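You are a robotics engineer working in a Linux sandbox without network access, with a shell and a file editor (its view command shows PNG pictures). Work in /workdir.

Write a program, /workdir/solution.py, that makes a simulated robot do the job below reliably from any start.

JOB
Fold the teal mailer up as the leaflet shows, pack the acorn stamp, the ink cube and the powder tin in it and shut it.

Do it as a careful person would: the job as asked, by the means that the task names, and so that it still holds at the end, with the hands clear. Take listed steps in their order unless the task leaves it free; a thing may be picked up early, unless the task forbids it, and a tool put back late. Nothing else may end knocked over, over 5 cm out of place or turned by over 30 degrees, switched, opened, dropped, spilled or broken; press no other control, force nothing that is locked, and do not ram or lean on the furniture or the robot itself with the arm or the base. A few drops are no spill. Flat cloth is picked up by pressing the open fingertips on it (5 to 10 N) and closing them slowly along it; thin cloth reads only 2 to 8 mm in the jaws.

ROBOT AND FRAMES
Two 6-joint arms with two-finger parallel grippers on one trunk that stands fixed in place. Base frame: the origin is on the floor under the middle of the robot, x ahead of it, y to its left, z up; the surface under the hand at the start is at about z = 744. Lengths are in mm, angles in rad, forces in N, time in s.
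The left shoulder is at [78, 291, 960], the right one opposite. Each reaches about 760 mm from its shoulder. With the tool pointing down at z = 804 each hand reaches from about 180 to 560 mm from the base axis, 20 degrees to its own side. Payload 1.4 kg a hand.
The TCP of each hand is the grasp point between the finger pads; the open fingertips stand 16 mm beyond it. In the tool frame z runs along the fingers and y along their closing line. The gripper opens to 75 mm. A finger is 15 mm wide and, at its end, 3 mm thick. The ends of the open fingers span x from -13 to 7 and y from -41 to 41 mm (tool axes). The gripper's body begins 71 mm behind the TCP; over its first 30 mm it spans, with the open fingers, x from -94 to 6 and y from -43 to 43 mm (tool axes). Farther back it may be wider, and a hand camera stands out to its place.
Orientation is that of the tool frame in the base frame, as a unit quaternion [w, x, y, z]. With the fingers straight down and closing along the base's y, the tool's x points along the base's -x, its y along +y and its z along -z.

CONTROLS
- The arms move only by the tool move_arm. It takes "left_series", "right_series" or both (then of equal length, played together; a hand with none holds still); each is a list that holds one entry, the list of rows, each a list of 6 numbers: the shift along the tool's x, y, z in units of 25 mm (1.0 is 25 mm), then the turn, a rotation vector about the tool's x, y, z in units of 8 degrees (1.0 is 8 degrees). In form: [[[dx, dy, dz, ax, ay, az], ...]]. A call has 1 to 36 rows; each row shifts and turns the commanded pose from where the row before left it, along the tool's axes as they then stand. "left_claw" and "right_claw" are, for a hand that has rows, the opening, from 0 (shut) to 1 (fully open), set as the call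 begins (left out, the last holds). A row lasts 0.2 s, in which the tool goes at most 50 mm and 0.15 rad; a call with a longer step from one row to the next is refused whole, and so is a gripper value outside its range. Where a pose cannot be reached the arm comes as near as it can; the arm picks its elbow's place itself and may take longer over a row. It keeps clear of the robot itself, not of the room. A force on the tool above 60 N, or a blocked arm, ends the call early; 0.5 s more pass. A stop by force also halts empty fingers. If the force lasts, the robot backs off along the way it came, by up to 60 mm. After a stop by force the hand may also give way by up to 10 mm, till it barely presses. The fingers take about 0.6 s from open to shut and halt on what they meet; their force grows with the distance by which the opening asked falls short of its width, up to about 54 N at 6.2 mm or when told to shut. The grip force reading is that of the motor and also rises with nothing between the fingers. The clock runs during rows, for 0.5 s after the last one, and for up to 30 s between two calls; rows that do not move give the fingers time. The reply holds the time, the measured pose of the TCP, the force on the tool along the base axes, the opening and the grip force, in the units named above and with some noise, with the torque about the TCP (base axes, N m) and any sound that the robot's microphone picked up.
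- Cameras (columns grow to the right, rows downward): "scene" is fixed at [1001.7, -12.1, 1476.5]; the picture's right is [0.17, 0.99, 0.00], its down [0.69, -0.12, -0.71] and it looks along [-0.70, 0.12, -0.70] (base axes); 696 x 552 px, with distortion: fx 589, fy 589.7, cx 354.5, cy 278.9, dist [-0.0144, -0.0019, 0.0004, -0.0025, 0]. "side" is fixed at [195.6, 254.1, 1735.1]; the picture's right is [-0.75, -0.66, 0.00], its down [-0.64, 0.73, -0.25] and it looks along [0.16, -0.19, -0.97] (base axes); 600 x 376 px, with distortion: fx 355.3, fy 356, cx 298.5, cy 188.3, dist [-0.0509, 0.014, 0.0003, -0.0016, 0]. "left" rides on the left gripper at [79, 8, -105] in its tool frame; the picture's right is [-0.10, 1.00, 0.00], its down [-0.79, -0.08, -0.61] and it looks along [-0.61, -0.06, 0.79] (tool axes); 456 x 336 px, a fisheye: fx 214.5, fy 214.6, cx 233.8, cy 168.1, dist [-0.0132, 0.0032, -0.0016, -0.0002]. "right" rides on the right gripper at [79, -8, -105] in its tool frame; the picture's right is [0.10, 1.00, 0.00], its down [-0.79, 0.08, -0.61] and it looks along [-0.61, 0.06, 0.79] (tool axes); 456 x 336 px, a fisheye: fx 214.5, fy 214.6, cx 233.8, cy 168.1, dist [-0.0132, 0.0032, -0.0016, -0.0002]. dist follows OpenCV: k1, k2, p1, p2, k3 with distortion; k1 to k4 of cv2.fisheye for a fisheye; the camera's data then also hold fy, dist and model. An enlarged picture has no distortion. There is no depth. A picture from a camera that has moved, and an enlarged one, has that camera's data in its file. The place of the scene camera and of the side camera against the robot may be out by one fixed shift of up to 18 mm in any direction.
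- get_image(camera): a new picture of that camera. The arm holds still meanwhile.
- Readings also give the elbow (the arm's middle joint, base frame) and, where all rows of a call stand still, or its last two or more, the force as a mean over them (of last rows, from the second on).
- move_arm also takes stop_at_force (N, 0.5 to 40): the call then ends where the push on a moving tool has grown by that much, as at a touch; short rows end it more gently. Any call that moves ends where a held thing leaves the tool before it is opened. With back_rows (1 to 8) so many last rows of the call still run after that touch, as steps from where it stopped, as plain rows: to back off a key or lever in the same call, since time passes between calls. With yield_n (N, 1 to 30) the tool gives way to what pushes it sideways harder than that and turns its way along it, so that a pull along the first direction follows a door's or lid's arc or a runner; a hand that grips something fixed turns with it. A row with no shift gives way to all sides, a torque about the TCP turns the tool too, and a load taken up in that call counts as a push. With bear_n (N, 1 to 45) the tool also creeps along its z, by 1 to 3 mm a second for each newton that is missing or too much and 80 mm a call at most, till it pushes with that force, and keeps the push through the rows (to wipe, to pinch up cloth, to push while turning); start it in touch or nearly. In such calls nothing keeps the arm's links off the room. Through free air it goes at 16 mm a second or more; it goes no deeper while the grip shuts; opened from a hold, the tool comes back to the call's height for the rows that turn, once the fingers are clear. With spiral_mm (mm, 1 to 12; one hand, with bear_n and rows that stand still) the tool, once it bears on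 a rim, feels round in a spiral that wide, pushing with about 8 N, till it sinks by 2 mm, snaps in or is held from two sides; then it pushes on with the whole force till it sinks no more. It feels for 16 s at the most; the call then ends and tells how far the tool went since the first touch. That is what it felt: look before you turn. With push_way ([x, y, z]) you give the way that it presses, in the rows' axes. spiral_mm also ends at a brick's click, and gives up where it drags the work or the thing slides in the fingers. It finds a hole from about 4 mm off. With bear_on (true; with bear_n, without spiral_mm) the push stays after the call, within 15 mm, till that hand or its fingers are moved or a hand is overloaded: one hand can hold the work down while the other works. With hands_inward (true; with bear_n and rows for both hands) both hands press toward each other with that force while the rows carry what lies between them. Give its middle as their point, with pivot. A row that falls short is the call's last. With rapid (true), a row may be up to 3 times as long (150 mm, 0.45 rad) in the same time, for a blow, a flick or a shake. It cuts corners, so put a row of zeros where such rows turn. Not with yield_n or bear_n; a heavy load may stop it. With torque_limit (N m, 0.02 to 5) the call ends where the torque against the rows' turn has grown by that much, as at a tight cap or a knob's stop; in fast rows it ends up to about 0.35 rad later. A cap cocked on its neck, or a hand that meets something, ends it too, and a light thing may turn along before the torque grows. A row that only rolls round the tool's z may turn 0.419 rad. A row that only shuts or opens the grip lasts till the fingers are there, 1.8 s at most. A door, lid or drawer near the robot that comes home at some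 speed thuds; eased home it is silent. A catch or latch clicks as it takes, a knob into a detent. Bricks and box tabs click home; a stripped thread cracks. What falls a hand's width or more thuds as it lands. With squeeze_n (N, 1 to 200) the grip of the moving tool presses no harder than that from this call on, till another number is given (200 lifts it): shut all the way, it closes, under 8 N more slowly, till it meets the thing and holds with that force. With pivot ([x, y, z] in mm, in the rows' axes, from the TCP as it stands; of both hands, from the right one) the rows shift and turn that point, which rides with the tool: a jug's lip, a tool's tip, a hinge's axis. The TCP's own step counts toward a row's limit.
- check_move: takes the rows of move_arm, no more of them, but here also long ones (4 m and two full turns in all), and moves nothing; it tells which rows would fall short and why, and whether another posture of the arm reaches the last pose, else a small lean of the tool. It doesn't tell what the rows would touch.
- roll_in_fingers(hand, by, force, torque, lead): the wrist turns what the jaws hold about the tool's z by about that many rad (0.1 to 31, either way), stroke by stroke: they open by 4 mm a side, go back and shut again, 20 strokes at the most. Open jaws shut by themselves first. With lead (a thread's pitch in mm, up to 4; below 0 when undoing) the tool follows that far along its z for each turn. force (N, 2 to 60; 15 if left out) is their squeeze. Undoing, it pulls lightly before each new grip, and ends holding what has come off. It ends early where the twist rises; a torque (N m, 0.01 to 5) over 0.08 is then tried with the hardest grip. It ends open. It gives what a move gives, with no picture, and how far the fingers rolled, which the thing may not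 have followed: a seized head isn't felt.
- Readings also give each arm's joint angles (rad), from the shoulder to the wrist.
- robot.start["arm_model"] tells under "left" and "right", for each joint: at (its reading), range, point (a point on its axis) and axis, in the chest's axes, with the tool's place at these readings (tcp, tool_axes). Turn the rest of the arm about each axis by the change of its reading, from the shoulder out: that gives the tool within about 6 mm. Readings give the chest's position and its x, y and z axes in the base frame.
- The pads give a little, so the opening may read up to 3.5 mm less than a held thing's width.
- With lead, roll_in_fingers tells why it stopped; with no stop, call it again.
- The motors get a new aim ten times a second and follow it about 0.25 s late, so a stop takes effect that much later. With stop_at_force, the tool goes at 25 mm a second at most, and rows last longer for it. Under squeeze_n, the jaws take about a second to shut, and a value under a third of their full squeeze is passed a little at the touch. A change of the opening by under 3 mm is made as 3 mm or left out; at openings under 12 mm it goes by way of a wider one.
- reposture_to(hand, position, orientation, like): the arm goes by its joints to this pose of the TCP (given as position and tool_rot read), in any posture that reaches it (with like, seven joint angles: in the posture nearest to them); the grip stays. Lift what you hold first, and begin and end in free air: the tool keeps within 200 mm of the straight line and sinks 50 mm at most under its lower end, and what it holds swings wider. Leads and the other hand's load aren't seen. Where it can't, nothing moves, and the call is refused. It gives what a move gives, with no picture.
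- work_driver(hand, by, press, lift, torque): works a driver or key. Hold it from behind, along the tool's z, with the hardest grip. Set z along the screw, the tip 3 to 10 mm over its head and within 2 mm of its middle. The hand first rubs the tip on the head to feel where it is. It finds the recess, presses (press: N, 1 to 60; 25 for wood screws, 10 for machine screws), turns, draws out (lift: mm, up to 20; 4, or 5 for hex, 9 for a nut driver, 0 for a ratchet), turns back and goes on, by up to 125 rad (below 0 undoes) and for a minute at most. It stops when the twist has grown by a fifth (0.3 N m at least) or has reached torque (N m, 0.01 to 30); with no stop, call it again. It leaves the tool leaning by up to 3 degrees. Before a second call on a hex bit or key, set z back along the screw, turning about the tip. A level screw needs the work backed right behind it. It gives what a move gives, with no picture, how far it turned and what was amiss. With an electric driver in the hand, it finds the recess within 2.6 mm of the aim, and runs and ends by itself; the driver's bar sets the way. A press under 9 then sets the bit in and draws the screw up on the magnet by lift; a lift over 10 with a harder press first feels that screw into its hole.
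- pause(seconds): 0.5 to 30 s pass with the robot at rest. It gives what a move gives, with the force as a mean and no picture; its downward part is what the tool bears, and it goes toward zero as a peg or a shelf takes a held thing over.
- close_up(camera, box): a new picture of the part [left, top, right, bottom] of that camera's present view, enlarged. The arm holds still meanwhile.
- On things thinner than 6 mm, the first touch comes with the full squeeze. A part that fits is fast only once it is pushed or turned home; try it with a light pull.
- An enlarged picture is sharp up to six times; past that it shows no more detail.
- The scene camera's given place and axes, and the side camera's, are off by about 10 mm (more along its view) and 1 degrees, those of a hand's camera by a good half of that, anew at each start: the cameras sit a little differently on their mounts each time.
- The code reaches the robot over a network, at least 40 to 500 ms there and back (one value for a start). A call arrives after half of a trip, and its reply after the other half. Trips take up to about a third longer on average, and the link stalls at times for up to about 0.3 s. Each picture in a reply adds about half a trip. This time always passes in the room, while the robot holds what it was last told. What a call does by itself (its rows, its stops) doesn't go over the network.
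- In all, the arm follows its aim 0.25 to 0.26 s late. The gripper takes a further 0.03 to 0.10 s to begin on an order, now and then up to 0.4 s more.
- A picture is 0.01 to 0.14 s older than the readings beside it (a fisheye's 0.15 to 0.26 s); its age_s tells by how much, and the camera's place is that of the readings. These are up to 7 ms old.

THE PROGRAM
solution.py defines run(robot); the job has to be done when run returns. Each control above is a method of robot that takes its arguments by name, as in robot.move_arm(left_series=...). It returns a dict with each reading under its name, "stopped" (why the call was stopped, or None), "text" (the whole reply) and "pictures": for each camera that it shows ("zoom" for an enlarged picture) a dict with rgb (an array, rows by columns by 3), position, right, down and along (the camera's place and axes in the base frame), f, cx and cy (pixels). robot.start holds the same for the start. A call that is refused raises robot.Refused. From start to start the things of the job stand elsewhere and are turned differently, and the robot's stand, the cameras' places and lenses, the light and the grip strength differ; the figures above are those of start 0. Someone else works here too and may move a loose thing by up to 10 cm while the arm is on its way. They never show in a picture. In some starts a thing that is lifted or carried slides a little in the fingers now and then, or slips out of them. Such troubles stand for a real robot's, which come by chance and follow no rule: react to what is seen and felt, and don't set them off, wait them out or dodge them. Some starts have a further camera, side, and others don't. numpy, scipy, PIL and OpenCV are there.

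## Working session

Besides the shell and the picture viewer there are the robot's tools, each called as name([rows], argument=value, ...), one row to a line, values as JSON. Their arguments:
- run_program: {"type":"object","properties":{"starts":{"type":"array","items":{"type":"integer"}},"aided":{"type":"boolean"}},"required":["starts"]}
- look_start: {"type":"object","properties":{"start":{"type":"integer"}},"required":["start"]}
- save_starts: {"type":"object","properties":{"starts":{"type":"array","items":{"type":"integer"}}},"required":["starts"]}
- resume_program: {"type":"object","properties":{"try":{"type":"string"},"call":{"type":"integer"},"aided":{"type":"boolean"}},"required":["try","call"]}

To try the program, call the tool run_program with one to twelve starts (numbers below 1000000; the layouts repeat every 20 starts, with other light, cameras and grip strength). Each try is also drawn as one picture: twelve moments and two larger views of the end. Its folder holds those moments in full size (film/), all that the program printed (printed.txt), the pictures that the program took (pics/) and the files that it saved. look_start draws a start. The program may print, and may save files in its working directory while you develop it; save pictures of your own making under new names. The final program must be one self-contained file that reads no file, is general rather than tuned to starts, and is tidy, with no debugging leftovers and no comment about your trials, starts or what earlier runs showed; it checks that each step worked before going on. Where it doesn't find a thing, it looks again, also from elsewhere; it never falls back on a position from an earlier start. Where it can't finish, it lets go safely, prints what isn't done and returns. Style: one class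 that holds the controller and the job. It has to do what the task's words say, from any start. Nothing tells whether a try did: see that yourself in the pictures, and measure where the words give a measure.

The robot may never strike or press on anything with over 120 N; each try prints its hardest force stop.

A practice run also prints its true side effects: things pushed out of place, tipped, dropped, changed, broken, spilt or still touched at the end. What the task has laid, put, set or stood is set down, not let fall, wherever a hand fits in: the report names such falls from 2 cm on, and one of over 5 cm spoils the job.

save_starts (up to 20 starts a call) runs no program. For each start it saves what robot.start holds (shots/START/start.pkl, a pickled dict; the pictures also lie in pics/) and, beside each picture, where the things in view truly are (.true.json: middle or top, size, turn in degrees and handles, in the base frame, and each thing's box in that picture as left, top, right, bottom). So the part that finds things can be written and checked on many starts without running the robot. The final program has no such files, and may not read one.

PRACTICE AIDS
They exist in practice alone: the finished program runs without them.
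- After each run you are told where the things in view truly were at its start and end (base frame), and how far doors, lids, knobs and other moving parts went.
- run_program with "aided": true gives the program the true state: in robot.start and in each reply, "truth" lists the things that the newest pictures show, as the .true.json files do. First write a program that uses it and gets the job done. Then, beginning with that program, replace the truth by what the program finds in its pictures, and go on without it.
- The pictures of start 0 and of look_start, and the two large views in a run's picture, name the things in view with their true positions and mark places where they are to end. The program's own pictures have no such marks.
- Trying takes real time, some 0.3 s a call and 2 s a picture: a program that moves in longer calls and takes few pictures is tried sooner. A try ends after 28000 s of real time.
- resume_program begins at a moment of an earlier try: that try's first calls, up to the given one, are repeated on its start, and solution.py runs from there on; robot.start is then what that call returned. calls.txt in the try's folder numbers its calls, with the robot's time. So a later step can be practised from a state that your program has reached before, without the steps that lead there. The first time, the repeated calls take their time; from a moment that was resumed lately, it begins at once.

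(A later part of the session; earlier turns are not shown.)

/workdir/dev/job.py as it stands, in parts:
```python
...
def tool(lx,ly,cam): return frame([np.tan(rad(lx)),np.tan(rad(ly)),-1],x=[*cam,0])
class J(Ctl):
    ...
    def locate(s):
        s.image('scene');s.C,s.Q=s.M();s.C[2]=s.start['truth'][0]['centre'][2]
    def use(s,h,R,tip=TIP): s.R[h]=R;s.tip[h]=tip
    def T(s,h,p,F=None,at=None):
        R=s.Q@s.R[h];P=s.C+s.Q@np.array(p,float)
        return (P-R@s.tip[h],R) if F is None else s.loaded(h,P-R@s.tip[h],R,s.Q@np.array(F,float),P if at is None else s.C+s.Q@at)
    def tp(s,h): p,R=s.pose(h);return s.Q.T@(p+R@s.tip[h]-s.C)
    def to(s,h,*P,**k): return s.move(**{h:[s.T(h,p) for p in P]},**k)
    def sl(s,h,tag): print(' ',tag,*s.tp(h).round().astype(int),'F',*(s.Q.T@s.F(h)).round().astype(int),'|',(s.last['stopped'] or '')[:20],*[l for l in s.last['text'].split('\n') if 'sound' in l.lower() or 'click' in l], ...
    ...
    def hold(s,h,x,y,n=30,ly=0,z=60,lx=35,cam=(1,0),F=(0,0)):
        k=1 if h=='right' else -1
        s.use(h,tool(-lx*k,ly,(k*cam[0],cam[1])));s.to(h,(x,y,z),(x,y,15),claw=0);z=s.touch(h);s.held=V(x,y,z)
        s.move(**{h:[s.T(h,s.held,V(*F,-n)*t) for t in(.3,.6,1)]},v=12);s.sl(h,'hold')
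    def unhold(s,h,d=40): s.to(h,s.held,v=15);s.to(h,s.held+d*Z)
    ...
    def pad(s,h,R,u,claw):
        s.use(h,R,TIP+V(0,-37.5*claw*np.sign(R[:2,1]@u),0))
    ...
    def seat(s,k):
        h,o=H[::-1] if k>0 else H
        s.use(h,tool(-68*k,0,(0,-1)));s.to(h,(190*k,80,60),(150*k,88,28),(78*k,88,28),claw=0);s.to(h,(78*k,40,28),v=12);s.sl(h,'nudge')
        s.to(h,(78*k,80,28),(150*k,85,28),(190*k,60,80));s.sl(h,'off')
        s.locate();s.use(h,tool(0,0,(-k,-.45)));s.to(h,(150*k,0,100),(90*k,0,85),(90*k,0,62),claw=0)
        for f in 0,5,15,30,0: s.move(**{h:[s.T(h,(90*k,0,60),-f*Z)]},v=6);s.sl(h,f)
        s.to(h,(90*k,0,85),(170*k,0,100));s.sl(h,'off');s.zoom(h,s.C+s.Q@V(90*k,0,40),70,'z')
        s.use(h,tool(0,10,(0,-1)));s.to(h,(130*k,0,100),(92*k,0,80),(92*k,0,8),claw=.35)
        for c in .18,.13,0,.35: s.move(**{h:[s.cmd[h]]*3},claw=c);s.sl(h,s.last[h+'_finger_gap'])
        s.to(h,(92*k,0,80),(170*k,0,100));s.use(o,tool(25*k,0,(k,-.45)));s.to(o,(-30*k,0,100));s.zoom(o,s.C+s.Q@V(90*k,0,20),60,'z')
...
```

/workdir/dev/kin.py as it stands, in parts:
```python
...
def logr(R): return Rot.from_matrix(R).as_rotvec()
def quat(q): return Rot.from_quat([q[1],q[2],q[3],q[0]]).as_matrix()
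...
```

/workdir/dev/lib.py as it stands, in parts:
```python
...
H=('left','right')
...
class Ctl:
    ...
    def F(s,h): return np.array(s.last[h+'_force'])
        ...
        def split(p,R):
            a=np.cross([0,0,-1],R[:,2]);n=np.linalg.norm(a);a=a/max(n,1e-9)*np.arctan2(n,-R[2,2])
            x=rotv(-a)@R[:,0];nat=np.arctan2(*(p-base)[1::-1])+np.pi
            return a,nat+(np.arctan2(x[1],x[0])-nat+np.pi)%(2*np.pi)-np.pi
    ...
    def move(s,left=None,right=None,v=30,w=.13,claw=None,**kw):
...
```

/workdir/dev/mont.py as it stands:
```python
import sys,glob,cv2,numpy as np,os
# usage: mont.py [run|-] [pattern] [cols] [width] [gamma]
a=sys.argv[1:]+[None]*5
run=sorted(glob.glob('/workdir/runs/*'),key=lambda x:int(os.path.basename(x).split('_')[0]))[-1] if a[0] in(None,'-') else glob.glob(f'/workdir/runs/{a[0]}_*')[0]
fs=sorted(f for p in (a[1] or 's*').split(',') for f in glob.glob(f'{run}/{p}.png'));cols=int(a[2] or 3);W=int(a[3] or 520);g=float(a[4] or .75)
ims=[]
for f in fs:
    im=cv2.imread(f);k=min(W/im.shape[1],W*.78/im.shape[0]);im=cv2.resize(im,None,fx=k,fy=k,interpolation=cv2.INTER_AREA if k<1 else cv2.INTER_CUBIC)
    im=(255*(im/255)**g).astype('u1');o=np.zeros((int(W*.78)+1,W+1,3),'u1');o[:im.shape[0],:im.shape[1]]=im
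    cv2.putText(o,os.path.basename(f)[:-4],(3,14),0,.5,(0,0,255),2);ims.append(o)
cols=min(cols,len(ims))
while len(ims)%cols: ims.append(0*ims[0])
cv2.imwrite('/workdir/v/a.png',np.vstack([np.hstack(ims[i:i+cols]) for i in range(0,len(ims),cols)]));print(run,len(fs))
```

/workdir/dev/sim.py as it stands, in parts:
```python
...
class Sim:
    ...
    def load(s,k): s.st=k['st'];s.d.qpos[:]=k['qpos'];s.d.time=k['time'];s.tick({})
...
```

resume_program(try="044_start14", call=148, aided=true)

```text
start 14: the program ran to its end; ended at 321 s after 21 calls; force stops 0; side effects: none; picture: runs/046_start14/film.png
truly, at the start (base frame, mm): teal mailer middle [374.0, 121.0, 737.0], turned -84.0 degrees; acorn stamp middle [485.0, -214.0, 753.0], turned 34.0 degrees; teal mailer inside top [378.0, 121.0, 738.0], turned -84.0 degrees; ink cube middle [522.0, -275.0, 751.0], turned 20.0 degrees; powder tin middle [549.0, -341.0, 752.0], turned 38.0 degrees; teal mailer front wall middle [292.0, 112.0, 737.0], turned to 0.0 degrees (shut 90.0, open 0.0); teal mailer right front ear middle [305.0, -3.0, 737.0], turned to -0.0 degrees (shut 90.0, open 0.0); teal mailer right outer wall middle [387.0, -3.0, 737.0], turned to -0.0 degrees (shut 90.0, open 0.0); teal mailer back wall middle [457.0, 130.0, 737.0], turned to -0.0 degrees (shut 90.0, open 0.0); teal mailer right wall top middle [390.0, -36.0, 737.0], turned to 0.0 degrees (shut 90.0, open 0.0); teal mailer left front ear middle [280.0, 228.0, 737.0], turned to -0.0 degrees (shut 90.0, open 0.0); teal mailer left outer wall middle [361.0, 245.0, 737.0], turned to -0.0 degrees (shut 90.0, open 0.0); teal mailer right back ear middle [467.0, 14.0, 737.0], turned to 0.0 degrees (shut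 90.0, open 0.0); teal mailer right inner wall middle [394.0, -67.0, 737.0], turned to 0.0 degrees (shut 90.0, open 0.0); teal mailer left wall top middle [357.0, 277.0, 737.0], turned to 0.0 degrees (shut 90.0, open 0.0); teal mailer left back ear middle [443.0, 245.0, 737.0], turned to 0.0 degrees (shut 90.0, open 0.0)
truly, at the end (base frame, mm): teal mailer middle [366.0, 124.0, 737.0], turned -90.0 degrees; acorn stamp middle [485.0, -214.0, 753.0], turned 34.0 degrees; teal mailer inside top [370.0, 124.0, 738.0], turned -90.0 degrees; ink cube middle [522.0, -275.0, 751.0], turned 20.0 degrees; powder tin middle [549.0, -341.0, 752.0], turned 38.0 degrees; teal mailer lid middle [458.0, 124.0, 836.0], turned to -31.9 degrees (shut 90.0, open 0.0); teal mailer right wall top middle [366.0, 32.0, 796.0], turned to 69.7 degrees (shut 90.0, open 0.0); teal mailer right outer wall middle [366.0, 29.0, 766.0], turned to 89.8 degrees (shut 90.0, open 0.0); teal mailer right inner wall middle [366.0, 36.0, 769.0], turned to 108.8 degrees (shut 90.0, open 0.0); teal mailer tuck flap middle [506.0, 125.0, 897.0], turned to -0.0 degrees (shut 90.0, open 0.0); teal mailer right lid wing middle [459.0, 19.0, 836.0], turned to 0.1 degrees (shut 90.0, open 0.0); teal mailer right front ear middle [336.0, 32.0, 765.0], turned to 89.5 degrees (shut 90.0, open 0.0); teal mailer right back ear middle [399.0, 32.0, 767.0], turned to 89.5 degrees (shut 90.0, open 0.0); teal mailer left lid wing middle [458.0, 230.0, 837.0], turned to 1.3 degrees (shut 90.0, open 0.0); teal mailer back wall middle [423.0, 124.0, 766.0], turned to 83.9 degrees (shut 90.0, open 0.0); teal mailer left back ear middle [399.0, 219.0, 767.0], turned to 85.8 degrees (shut 90.0, open 0.0)
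truly, parts that move: teal mailer front wall turns from 90 (shut) to 0 (open) degrees: 0 at the start, 0 to 89.8 on the way, 89.7 at the end; teal mailer right front ear turns from 90 (shut) to 0 (open) degrees: -0 at the start, -0 to 89.7 on the way, 89.5 at the end; teal mailer right outer wall turns from 90 (shut) to 0 (open) degrees: -0 at the start, -0 to 90.3 on the way, 89.8 at the end; teal mailer back wall turns from 90 (shut) to 0 (open) degrees: -0 at the start, -0 to 84.1 on the way, 83.9 at the end; teal mailer right wall top turns from 90 (shut) to 0 (open) degrees: 0 at the start, 0 to 71.1 on the way, 69.7 at the end; teal mailer left front ear turns from 90 (shut) to 0 (open) degrees: -0 at the start, -0 to -0 on the way, -0 at the end; teal mailer left outer wall turns from 90 (shut) to 0 (open) degrees: -0 at the start, -0 to -0 on the way, -0 at the end; teal mailer right back ear turns from 90 (shut) to 0 (open) degrees: 0 at the start, 0 to 89.7 on the way, 89.5 at the end
== seat:1 from call 148
  nudge 80 40 27 F 0 4 -1 |  X=366 Y=126 yaw=-90 
  off 192 60 79 F 1 5 -2 |  
  0 92 -2 63 F 2 -2 6 |  
  5 92 -3 62 F 0 1 13 |  
  15 93 -3 60 F 1 0 22 |  
  30 97 -7 53 F 2 -3 33 |  
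  0 91 -3 63 F 3 -2 4 |  
  off 172 1 98 F -2 3 0 |  
  13.5 91 0 10 F 2 -1 1 |  Y=123 
  STOP stopped in row 3 (right hand): the held thing left the tool; the commanded pose is now the
  9.3 92 0 10 F -1 1 1 | stopped in row 3 (ri riw=110 
  8.6 92 0 10 F 0 0 1 |  
  26.4 92 0 10 F 1 0 0 |  
 fw=90 rfe=90 row=90 bw=84 rwt=70 lfe=26 rbe=90 riw=109 lbe=86 l=-32 X=366 Y=124 Z=737 yaw=-90 
== end at call 169
```

```bash
cd /workdir && python dev/mont.py 046 's*' 2 760 .6
```

```text
/workdir/runs/046_start14 2
```

View /workdir/v/a.png

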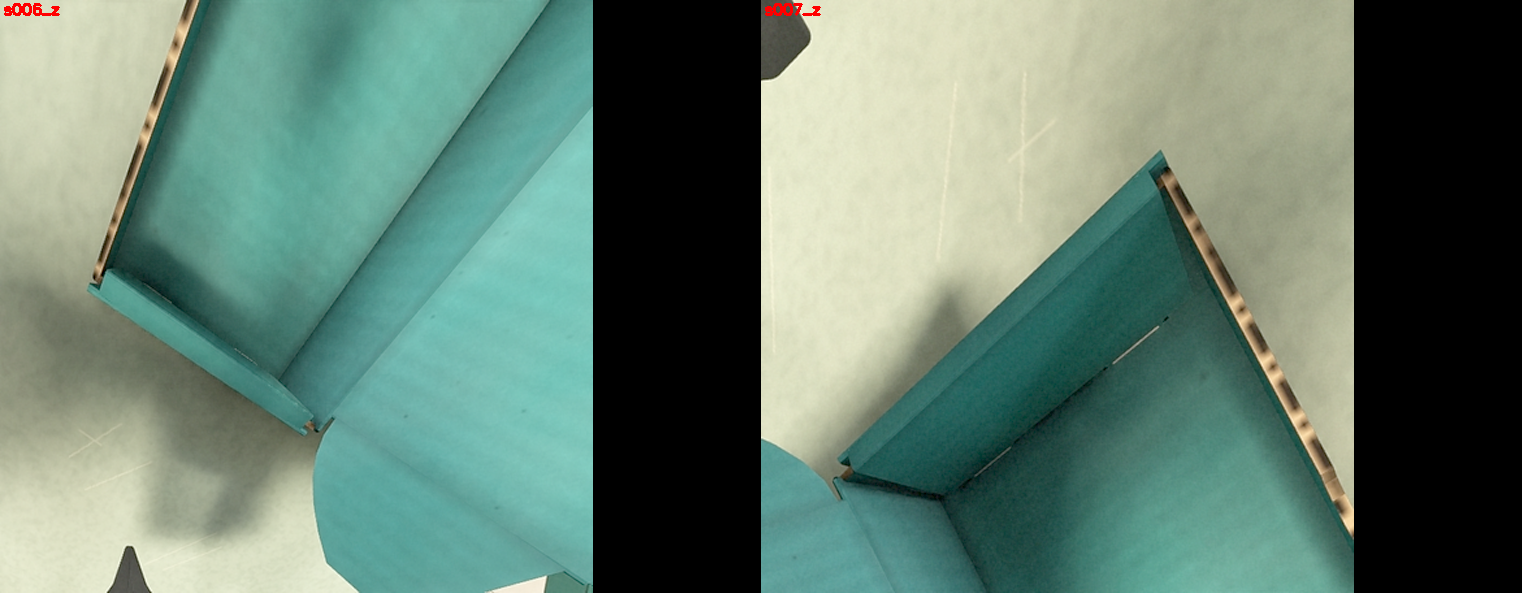

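```bash
cd /workdir && python - <<'E'
s=open('dev/job.py').read()
s=s.replace("""        s.use(h,tool(-68*k,0,(0,-1)));s.to(h,(190*k,80,60),(150*k,88,28),(78*k,88,28),claw=0);s.to(h,(78*k,40,28),v=12);s.sl(h,'nudge')
""","""        s.locate();s.hold(o,30*k,-10,40,10,z=90)
        s.use(h,tool(-68*k,0,(0,-1)));s.to(h,(190*k,80,60),(150*k,88,38),(78*k,88,38),claw=0)
        for f in 4,8,12,16,22,0: s.move(**{h:[s.T(h,(78*k,62,38),V(0,-f,0))]},v=10);s.sl(h,f)
""")
s=s.replace("""(190*k,60,80));s.sl(h,'off')""","""(190*k,60,80));s.sl(h,'off');s.unhold(o,80);s.to(o,(-80*k,0,100))""")
open('dev/job.py','w').write(s)
E
```

```text
(no output)
```

resume_program(try="044_start14", call=148, aided=true)

```text
start 14: the program ran to its end; ended at 315 s after 19 calls; force stops 0; side effects: none; picture: runs/047_start14/film.png
truly, at the start (base frame, mm): teal mailer middle [374.0, 121.0, 737.0], turned -84.0 degrees; acorn stamp middle [485.0, -214.0, 753.0], turned 34.0 degrees; teal mailer inside top [378.0, 121.0, 738.0], turned -84.0 degrees; ink cube middle [522.0, -275.0, 751.0], turned 20.0 degrees; powder tin middle [549.0, -341.0, 752.0], turned 38.0 degrees; teal mailer front wall middle [292.0, 112.0, 737.0], turned to 0.0 degrees (shut 90.0, open 0.0); teal mailer right front ear middle [305.0, -3.0, 737.0], turned to -0.0 degrees (shut 90.0, open 0.0); teal mailer right outer wall middle [387.0, -3.0, 737.0], turned to -0.0 degrees (shut 90.0, open 0.0); teal mailer back wall middle [457.0, 130.0, 737.0], turned to -0.0 degrees (shut 90.0, open 0.0); teal mailer right wall top middle [390.0, -36.0, 737.0], turned to 0.0 degrees (shut 90.0, open 0.0); teal mailer left front ear middle [280.0, 228.0, 737.0], turned to -0.0 degrees (shut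 90.0, open 0.0); teal mailer left outer wall middle [361.0, 245.0, 737.0], turned to -0.0 degrees (shut 90.0, open 0.0); teal mailer right back ear middle [467.0, 14.0, 737.0], turned to 0.0 degrees (shut 90.0, open 0.0); teal mailer right inner wall middle [394.0, -67.0, 737.0], turned to 0.0 degrees (shut 90.0, open 0.0); teal mailer left wall top middle [357.0, 277.0, 737.0], turned to 0.0 degrees (shut 90.0, open 0.0); teal mailer left back ear middle [443.0, 245.0, 737.0], turned to 0.0 degrees (shut 90.0, open 0.0)
truly, at the end (base frame, mm): teal mailer middle [345.0, 132.0, 737.0], turned -99.0 degrees; acorn stamp middle [485.0, -214.0, 753.0], turned 34.0 degrees; teal mailer inside top [348.0, 131.0, 738.0], turned -99.0 degrees; ink cube middle [522.0, -275.0, 751.0], turned 20.0 degrees; powder tin middle [549.0, -341.0, 752.0], turned 38.0 degrees; teal mailer right inner wall middle [328.0, 27.0, 796.0], turned to 56.7 degrees (shut 90.0, open 0.0); teal mailer right wall top middle [323.0, 0.0, 783.0], turned to 56.5 degrees (shut 90.0, open 0.0); teal mailer left lid wing middle [451.0, 222.0, 837.0], turned to 1.3 degrees (shut 90.0, open 0.0); teal mailer right outer wall middle [326.0, 18.0, 758.0], turned to 47.6 degrees (shut 90.0, open 0.0); teal mailer right lid wing middle [418.0, 13.0, 837.0], turned to -0.2 degrees (shut 90.0, open 0.0); teal mailer right back ear middle [362.0, 32.0, 766.0], turned to 82.2 degrees (shut 90.0, open 0.0); teal mailer right front ear middle [297.0, 46.0, 767.0], turned to 89.2 degrees (shut 90.0, open 0.0); teal mailer lid middle [434.0, 118.0, 836.0], turned to -33.5 degrees (shut 90.0, open 0.0); teal mailer tuck flap middle [481.0, 110.0, 897.0], turned to -0.0 degrees (shut 90.0, open 0.0); teal mailer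 left back ear middle [392.0, 221.0, 766.0], turned to 81.4 degrees (shut 90.0, open 0.0); teal mailer back wall middle [400.0, 123.0, 766.0], turned to 85.7 degrees (shut 90.0, open 0.0)
truly, parts that move: teal mailer front wall turns from 90 (shut) to 0 (open) degrees: 0 at the start, 0 to 89.8 on the way, 84.6 at the end; teal mailer right front ear turns from 90 (shut) to 0 (open) degrees: -0 at the start, -0 to 89.5 on the way, 89.2 at the end; teal mailer right outer wall turns from 90 (shut) to 0 (open) degrees: -0 at the start, -0 to 89.6 on the way, 47.6 at the end; teal mailer back wall turns from 90 (shut) to 0 (open) degrees: -0 at the start, -0 to 86.7 on the way, 85.7 at the end; teal mailer right wall top turns from 90 (shut) to 0 (open) degrees: 0 at the start, 0 to 69.8 on the way, 56.5 at the end; teal mailer left front ear turns from 90 (shut) to 0 (open) degrees: -0 at the start, -0 to 26.2 on the way, 26.1 at the end; teal mailer left outer wall turns from 90 (shut) to 0 (open) degrees: -0 at the start, -0 to 0.5 on the way, 0.2 at the end; teal mailer right back ear turns from 90 (shut) to 0 (open) degrees: 0 at the start, 0 to 89.7 on the way, 82.2 at the end
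== seat:1 from call 148
  hold 1 -26 30 F -1 -2 0 |  fw=85 row=51 bw=81 rwt=56 rbe=82 riw=57 lbe=81 X=387 Y=120 yaw=-79 
  4 79 51 39 F 0 -3 1 |  row=48 bw=87 l=-33 X=372 yaw=-87 
  8 77 42 42 F 0 -1 2 |  X=366 Y=125 yaw=-89 
  12 77 31 45 F 1 -3 2 |  X=359 Y=127 yaw=-92 
  16 76 22 49 F 1 1 -1 |  X=353 Y=130 yaw=-95 
  22 75 8 54 F 0 -2 0 |  X=345 Y=132 yaw=-99 
  0 79 61 37 F -1 2 -1 |  
  off 191 60 79 F 0 3 -2 |  
!! unreachable right 12.6 [0.82, 0.68, 1.59, 0.88, 1.57, 2.06]
!! 166 right hand an: row 18 (row 18: joint 6 at its end (1 is at the shoulder); short by 21.0 mm and 0.0 rad)
== end at call 167
```

```bash
cd /workdir && sed -i 's/s.hold(o,30\*k,-10,40,10,z=90)/s.hold(o,-35*k,-8,45,10,z=80)/' dev/job.py
```

```text
(no output)
```

resume_program(try="044_start14", call=148, aided=true)

```text
start 14: the program ran to its end; ended at 339 s after 34 calls; force stops 0; side effects: none; picture: runs/048_start14/film.png
truly, at the start (base frame, mm): teal mailer middle [374.0, 121.0, 737.0], turned -84.0 degrees; acorn stamp middle [485.0, -214.0, 753.0], turned 34.0 degrees; teal mailer inside top [378.0, 121.0, 738.0], turned -84.0 degrees; ink cube middle [522.0, -275.0, 751.0], turned 20.0 degrees; powder tin middle [549.0, -341.0, 752.0], turned 38.0 degrees; teal mailer front wall middle [292.0, 112.0, 737.0], turned to 0.0 degrees (shut 90.0, open 0.0); teal mailer right front ear middle [305.0, -3.0, 737.0], turned to -0.0 degrees (shut 90.0, open 0.0); teal mailer right outer wall middle [387.0, -3.0, 737.0], turned to -0.0 degrees (shut 90.0, open 0.0); teal mailer back wall middle [457.0, 130.0, 737.0], turned to -0.0 degrees (shut 90.0, open 0.0); teal mailer right wall top middle [390.0, -36.0, 737.0], turned to 0.0 degrees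 (shut 90.0, open 0.0); teal mailer left front ear middle [280.0, 228.0, 737.0], turned to -0.0 degrees (shut 90.0, open 0.0); teal mailer left outer wall middle [361.0, 245.0, 737.0], turned to -0.0 degrees (shut 90.0, open 0.0); teal mailer right back ear middle [467.0, 14.0, 737.0], turned to 0.0 degrees (shut 90.0, open 0.0); teal mailer right inner wall middle [394.0, -67.0, 737.0], turned to 0.0 degrees (shut 90.0, open 0.0); teal mailer left wall top middle [357.0, 277.0, 737.0], turned to 0.0 degrees (shut 90.0, open 0.0); teal mailer left back ear middle [443.0, 245.0, 737.0], turned to 0.0 degrees (shut 90.0, open 0.0)
truly, at the end (base frame, mm): teal mailer middle [377.0, 119.0, 737.0], turned -87.0 degrees; acorn stamp middle [485.0, -214.0, 753.0], turned 34.0 degrees; teal mailer inside top [381.0, 119.0, 738.0], turned -87.0 degrees; ink cube middle [522.0, -275.0, 751.0], turned 20.0 degrees; powder tin middle [549.0, -341.0, 752.0], turned 38.0 degrees; teal mailer lid middle [462.0, 124.0, 838.0], turned to -34.8 degrees (shut 90.0, open 0.0); teal mailer right wall top middle [382.0, 26.0, 796.0], turned to 69.6 degrees (shut 90.0, open 0.0); teal mailer tuck flap middle [507.0, 126.0, 901.0], turned to -0.0 degrees (shut 90.0, open 0.0); teal mailer right lid wing middle [469.0, 18.0, 837.0], turned to -3.9 degrees (shut 90.0, open 0.0); teal mailer right outer wall middle [382.0, 23.0, 766.0], turned to 89.8 degrees (shut 90.0, open 0.0); teal mailer right inner wall middle [382.0, 30.0, 769.0], turned to 108.9 degrees (shut 90.0, open 0.0); teal mailer right front ear middle [352.0, 25.0, 765.0], turned to 89.5 degrees (shut 90.0, open 0.0); teal mailer left lid wing middle [456.0, 229.0, 838.0], turned to 1.3 degrees (shut 90.0, open 0.0);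 teal mailer right back ear middle [413.0, 28.0, 765.0], turned to 89.5 degrees (shut 90.0, open 0.0); teal mailer back wall middle [431.0, 122.0, 766.0], turned to 89.5 degrees (shut 90.0, open 0.0); teal mailer left back ear middle [402.0, 214.0, 765.0], turned to 85.7 degrees (shut 90.0, open 0.0)
truly, parts that move: teal mailer front wall turns from 90 (shut) to 0 (open) degrees: 0 at the start, 0 to 89.8 on the way, 89.7 at the end; teal mailer right front ear turns from 90 (shut) to 0 (open) degrees: -0 at the start, -0 to 89.6 on the way, 89.5 at the end; teal mailer right outer wall turns from 90 (shut) to 0 (open) degrees: -0 at the start, -0 to 90.1 on the way, 89.8 at the end; teal mailer back wall turns from 90 (shut) to 0 (open) degrees: -0 at the start, -0 to 91.5 on the way, 89.5 at the end; teal mailer right wall top turns from 90 (shut) to 0 (open) degrees: 0 at the start, 0 to 71.2 on the way, 69.6 at the end; teal mailer left front ear turns from 90 (shut) to 0 (open) degrees: -0 at the start, -0 to 26.2 on the way, 26.1 at the end; teal mailer left outer wall turns from 90 (shut) to 0 (open) degrees: -0 at the start, -0 to 2.3 on the way, 0.7 at the end; teal mailer right back ear turns from 90 (shut) to 0 (open) degrees: 0 at the start, 0 to 89.6 on the way, 89.5 at the end
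== seat:1 from call 148
  hold -43 -8 5 F -1 -2 14 |  X=384 
  4 79 59 39 F 0 0 2 |  bw=91 X=382 Y=121 yaw=-85 
  8 78 54 39 F -1 7 -1 |  X=380 
  12 80 47 39 F 5 9 -2 |  rlw=-3 X=376 Y=118 yaw=-88 
  16 80 40 42 F 7 8 0 |  rlw=-8 X=373 Z=739 yaw=-90 
  22 80 30 45 F 10 12 -3 |  low=2 rlw=-17 X=368 Y=115 yaw=-93 tilt=2 
  0 81 60 36 F 3 -6 -1 |  rlw=-7 X=376 Y=120 Z=737 yaw=-88 tilt=0 
  off 191 60 78 F 0 1 -1 |  rlw=-4 
  0 91 -1 63 F 0 0 6 |  l=-34 
  5 91 -1 62 F 1 2 12 |  
  15 92 -2 60 F 1 1 22 |  
  30 96 -6 53 F 0 -2 30 |  
  0 90 -2 63 F -2 3 7 |  
  off 169 -1 100 F -2 3 -1 |  
  13.7 92 0 9 F 2 -1 0 |  Y=117 Z=740 yaw=-86 tilt=3 
  10.4 92 0 8 F -3 1 1 |  riw=110 
  8.6 92 0 8 F -2 1 2 |  Y=119 
  26.4 93 0 8 F -1 0 -1 |  
 fw=90 rfe=90 row=90 bw=90 rwt=70 lfe=26 rbe=90 riw=109 lbe=86 l=-35 rlw=-4 X=377 Y=119 Z=737 yaw=-87 
== end at call 182
```

```bash
cd /workdir && python - <<'E'
s=open('dev/job.py').read()
s=s.replace("STAGES=","""    def seat2(s,k):
        h,o=H[::-1] if k>0 else H
        def pr(t): print(t,*s.tp(h).round(),'F',*(s.Q.T@s.F(h)).round(),s.last[h+'_finger_gap'],s.last[h+'_finger_force'],*[s.truth[h+n]['now'] for n in(' outer wall',' wall top',' inner wall')],*[l for l in s.last['text'].split('\\n') if 'lick' in l or 'ound' in l])
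        s.locate();s.hold(o,-20*k,-8,30,10,z=100,lx=22)
        s.use(h,tool(0,10,(0,-1)));s.to(h,(130*k,0,100),(92*k,0,80),(92*k,0,30),claw=.35)
        s.move(**{h:[s.cmd[h]]*6},claw=0,squeeze_n=10);pr('sq')
        for z in 20,10,0: s.to(h,(92*k,0,z),v=5);pr(z)
        s.to(h,(92*k,0,14),claw=.4,squeeze_n=200);pr('open')
        s.pad(h,tool(12*k,10,(0,-1)),(-k,0),.4)
        for f,z in (0,22),(5,22),(10,22),(10,14),(15,6),(0,10): s.move(**{h:[s.T(h,(86*k,0,z),V(f*k,0,0))]},v=5);pr((f,z))
        s.to(h,(80*k,0,20),(80*k,0,90),(170*k,0,100));pr('off')
STAGES=""").replace("seat:1'","seat:1 seat2:1'")
open('dev/job.py','w').write(s)
E
```

```text
(no output)
```

resume_program(try="048_start14", call=182, aided=true)

```text
start 14: the program ran to its end; ended at 364 s after 15 calls; force stops 0; side effects: none; picture: runs/049_start14/film.png
truly, at the start (base frame, mm): teal mailer middle [374.0, 121.0, 737.0], turned -84.0 degrees; acorn stamp middle [485.0, -214.0, 753.0], turned 34.0 degrees; teal mailer inside top [378.0, 121.0, 738.0], turned -84.0 degrees; ink cube middle [522.0, -275.0, 751.0], turned 20.0 degrees; powder tin middle [549.0, -341.0, 752.0], turned 38.0 degrees; teal mailer front wall middle [292.0, 112.0, 737.0], turned to 0.0 degrees (shut 90.0, open 0.0); teal mailer right front ear middle [305.0, -3.0, 737.0], turned to -0.0 degrees (shut 90.0, open 0.0); teal mailer right outer wall middle [387.0, -3.0, 737.0], turned to -0.0 degrees (shut 90.0, open 0.0); teal mailer back wall middle [457.0, 130.0, 737.0], turned to -0.0 degrees (shut 90.0, open 0.0); teal mailer right wall top middle [390.0, -36.0, 737.0], turned to 0.0 degrees (shut 90.0, open 0.0); teal mailer left front ear middle [280.0, 228.0, 737.0], turned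 to -0.0 degrees (shut 90.0, open 0.0); teal mailer left outer wall middle [361.0, 245.0, 737.0], turned to -0.0 degrees (shut 90.0, open 0.0); teal mailer right back ear middle [467.0, 14.0, 737.0], turned to 0.0 degrees (shut 90.0, open 0.0); teal mailer right inner wall middle [394.0, -67.0, 737.0], turned to 0.0 degrees (shut 90.0, open 0.0); teal mailer left wall top middle [357.0, 277.0, 737.0], turned to 0.0 degrees (shut 90.0, open 0.0); teal mailer left back ear middle [443.0, 245.0, 737.0], turned to 0.0 degrees (shut 90.0, open 0.0)
truly, at the end (base frame, mm): teal mailer middle [383.0, 121.0, 737.0], turned -88.0 degrees; acorn stamp middle [485.0, -214.0, 753.0], turned 34.0 degrees; teal mailer inside top [387.0, 121.0, 738.0], turned -88.0 degrees; ink cube middle [522.0, -275.0, 751.0], turned 20.0 degrees; powder tin middle [549.0, -341.0, 752.0], turned 38.0 degrees; teal mailer right inner wall middle [386.0, 32.0, 767.0], turned to 98.3 degrees (shut 90.0, open 0.0); teal mailer right outer wall middle [387.0, 25.0, 766.0], turned to 89.6 degrees (shut 90.0, open 0.0); teal mailer right front ear middle [356.0, 28.0, 765.0], turned to 89.5 degrees (shut 90.0, open 0.0); teal mailer right wall top middle [386.0, 29.0, 795.0], turned to 80.9 degrees (shut 90.0, open 0.0); teal mailer right back ear middle [418.0, 30.0, 765.0], turned to 89.5 degrees (shut 90.0, open 0.0); teal mailer front wall middle [329.0, 119.0, 766.0], turned to 89.6 degrees (shut 90.0, open 0.0); teal mailer back wall middle [438.0, 123.0, 766.0], turned to 87.7 degrees (shut 90.0, open 0.0); teal mailer left back ear middle [411.0, 217.0, 765.0], turned to 85.6 degrees (shut 90.0, open 0.0); teal mailer left front ear middle [335.0, 233.0, 765.0], turned to 26.0 degrees (shut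 90.0, open 0.0); teal mailer left outer wall middle [378.0, 246.0, 737.0], turned to 0.0 degrees (shut 90.0, open 0.0); teal mailer lid middle [471.0, 125.0, 837.0], turned to -34.9 degrees (shut 90.0, open 0.0)
truly, parts that move: teal mailer front wall turns from 90 (shut) to 0 (open) degrees: 0 at the start, 0 to 89.8 on the way, 89.6 at the end; teal mailer right front ear turns from 90 (shut) to 0 (open) degrees: -0 at the start, -0 to 89.8 on the way, 89.5 at the end; teal mailer right outer wall turns from 90 (shut) to 0 (open) degrees: -0 at the start, -0 to 90.3 on the way, 89.6 at the end; teal mailer back wall turns from 90 (shut) to 0 (open) degrees: -0 at the start, -0 to 91.5 on the way, 87.7 at the end; teal mailer right wall top turns from 90 (shut) to 0 (open) degrees: 0 at the start, 0 to 80.9 on the way, 80.9 at the end; teal mailer left front ear turns from 90 (shut) to 0 (open) degrees: -0 at the start, -0 to 26.2 on the way, 26 at the end; teal mailer left outer wall turns from 90 (shut) to 0 (open) degrees: -0 at the start, -0 to 2.3 on the way, 0 at the end; teal mailer right back ear turns from 90 (shut) to 0 (open) degrees: 0 at the start, 0 to 89.8 on the way, 89.5 at the end
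== seat2:1 from call 182
  hold -7 6 21 F -1 -2 0 |  bw=82 X=389 Y=123 yaw=-93 
sq 90.0 1.0 32.0 F -2.0 2.0 1.0 9.1 6.7 90.1 69.3 110.7
20 91.0 1.0 29.0 F -0.0 1.0 12.0 9.3 8.2 90.3 76.5 103.8
10 90.0 2.0 20.0 F 1.0 1.0 15.0 9.5 8.9 90.3 80.0 100.4 heard: click, click
0 89.0 3.0 8.0 F 1.0 -2.0 12.0 9.3 7.8 90.0 80.9 99.4
open 93.0 -0.0 12.0 F -1.0 1.0 -1.0 30.2 0.0 89.6 80.9 98.3
!! 196 right hand an: row 3 (row 3: the arm would meet the other arm; short by 5.0 mm and 0.035 rad)
== end at call 197
```

```bash
cd /workdir; cat > dev/showlog.py <<'E'
import pickle,sys,glob
from lib import *
run=glob.glob(f'/workdir/runs/{sys.argv[1]}_*')[0];log,arm=pickle.load(open(run+'/log.pkl','rb'))
for i,(c,r,hs,k) in list(enumerate(log))[int(sys.argv[2]):int(sys.argv[3])]:
    for h in hs: print(i,h[0],'cmd',c[h][0],'err',r[h+'_position']-c[h][0],np.degrees(logr(quat(r[h+'_tool_rot'])@c[h][1].T)),'F',r[h+'_force'],(r['stopped'] or '')[:40])
E
cd dev; python showlog.py 049 0 7; python showlog.py 047 0 7; head -c 600 ../runs/049_start14/calls.txt; tail -17 ../runs/049_start14/calls.txt | cut -c1-200
```

```text
0 l cmd [365.1 144.3 766.6] err [ 44.7 -32.3  53.3] [ -9.1 -15.7  -3.8] F [-0.3, 0.6, 2.5] 
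1 l cmd [365.1 144.3 695. ] err [ 67.  -43.8  61.2] [ -9.5 -16.3  -3.8] F [-11.9, 6.6, 21.3] 
2 l cmd [365.1 144.3 692. ] err [ 66.4 -43.9  62.6] [ -9.4 -16.1  -3.4] F [-18.9, 10.9, 32.9] 
3 l cmd [365.1 144.3 689. ] err [ 65.1 -43.4  61.9] [ -9.4 -15.4  -3.3] F [-20.8, 12.9, 35.6] 
4 l cmd [365.1 144.3 686. ] err [ 65.3 -43.5  63.8] [ -9.3 -15.1  -3.1] F [-25.9, 16.5, 47.4] 
5 l cmd [319.7 169.5 734.2] err [ 58.5 -36.3  37.9] [ -9.3 -15.6  -4. ] F [-1.8, 1.1, -0.2] 
6 r cmd [379.   27.  782.8] err [0.1 0.2 1.8] [-0.1  0.4  0.1] F [-3.3, -4.0, 1.0] 
0 l cmd [370.4 100.7 765. ] err [ 41.7 -30.7  60.9] [ -9.3 -15.4  -4. ] F [-2.6, 1.4, 2.2] 
1 l cmd [370.4 100.7 685.2] err [ 96.5 -40.8  93.2] [ -6.6 -26.3  -2.7] F [-13.0, 5.5, 37.6] 
2 l cmd [370.4 100.7 682.2] err [ 96.7 -41.1  95.1] [ -6.6 -26.1  -2.7] F [-20.1, 9.7, 49.8] 
3 l cmd [297.9 158.9 747.7] err [ 53.5 -32.3  33.5] [ -9.4 -15.3  -3.8] F [-2.0, 0.3, 0.5] 
4 r cmd [478.7  41.6 781. ] err [-0.8 -1.   1. ] [-0.1  0.1 -0.2] F [-3.7, -1.0, 1.5] 
5 r cmd [442.4  38.2 782.6] err [-0.1 -1.7 -1. ] [-0.4 -0.3 -0.3] F [-3.3, -0.4, 0.9] 
6 r cmd [432.4  37.9 784.7] err [ 1.4 -1.   0.2] [-0.5 -0.5 -0.2] F [-0.6, 0.1, 1.9] 
1 0.1 s get_image
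2 3.0 s move_arm
3 7.2 s move_arm
4 8.4 s move_arm
5 9.2 s move_arm
6 11.5 s move_arm
7 15.1 s move_arm
8 16.4 s move_arm
9 17.2 s move_arm
10 20.1 s move_arm
11 22.7 s move_arm
12 27.0 s move_arm
13 28.3 s move_arm
14 29.4 s pause
15 33.0 s move_arm
16 36.6 s move_arm
17 38.0 s move_arm
18 39.6 s move_arm
19 41.5 s move_arm
20 42.3 s move_arm
21 44.3 s move_arm
22 48.1 s move_arm
23 48.2 s get_image
24 52.1 s move_arm
25 53.3 s move_arm
26 54.1 s move_arm
27 56.6 s move_arm
28 58.0 s move_arm
29 59.4 s move_arm
30 60.5 s pause
31 60.5 s get_image
32 61.8 s move_arm
33 63.5 s181 337.9 s close_up
182 339.1 s pause
183 339.2 s get_image
184 345.3 s move_arm
185 348.3 s move_arm
186 349.2 s move_arm
187 350.0 s move_arm
188 350.8 s move_arm
189 353.5 s move_arm
190 355.3 s move_arm
191 358.2 s move_arm
192 359.2 s move_arm
193 360.2 s move_arm
194 361.2 s move_arm
195 362.5 s move_arm
196 363.7 s move_arm
197 363.8 s close_up
```

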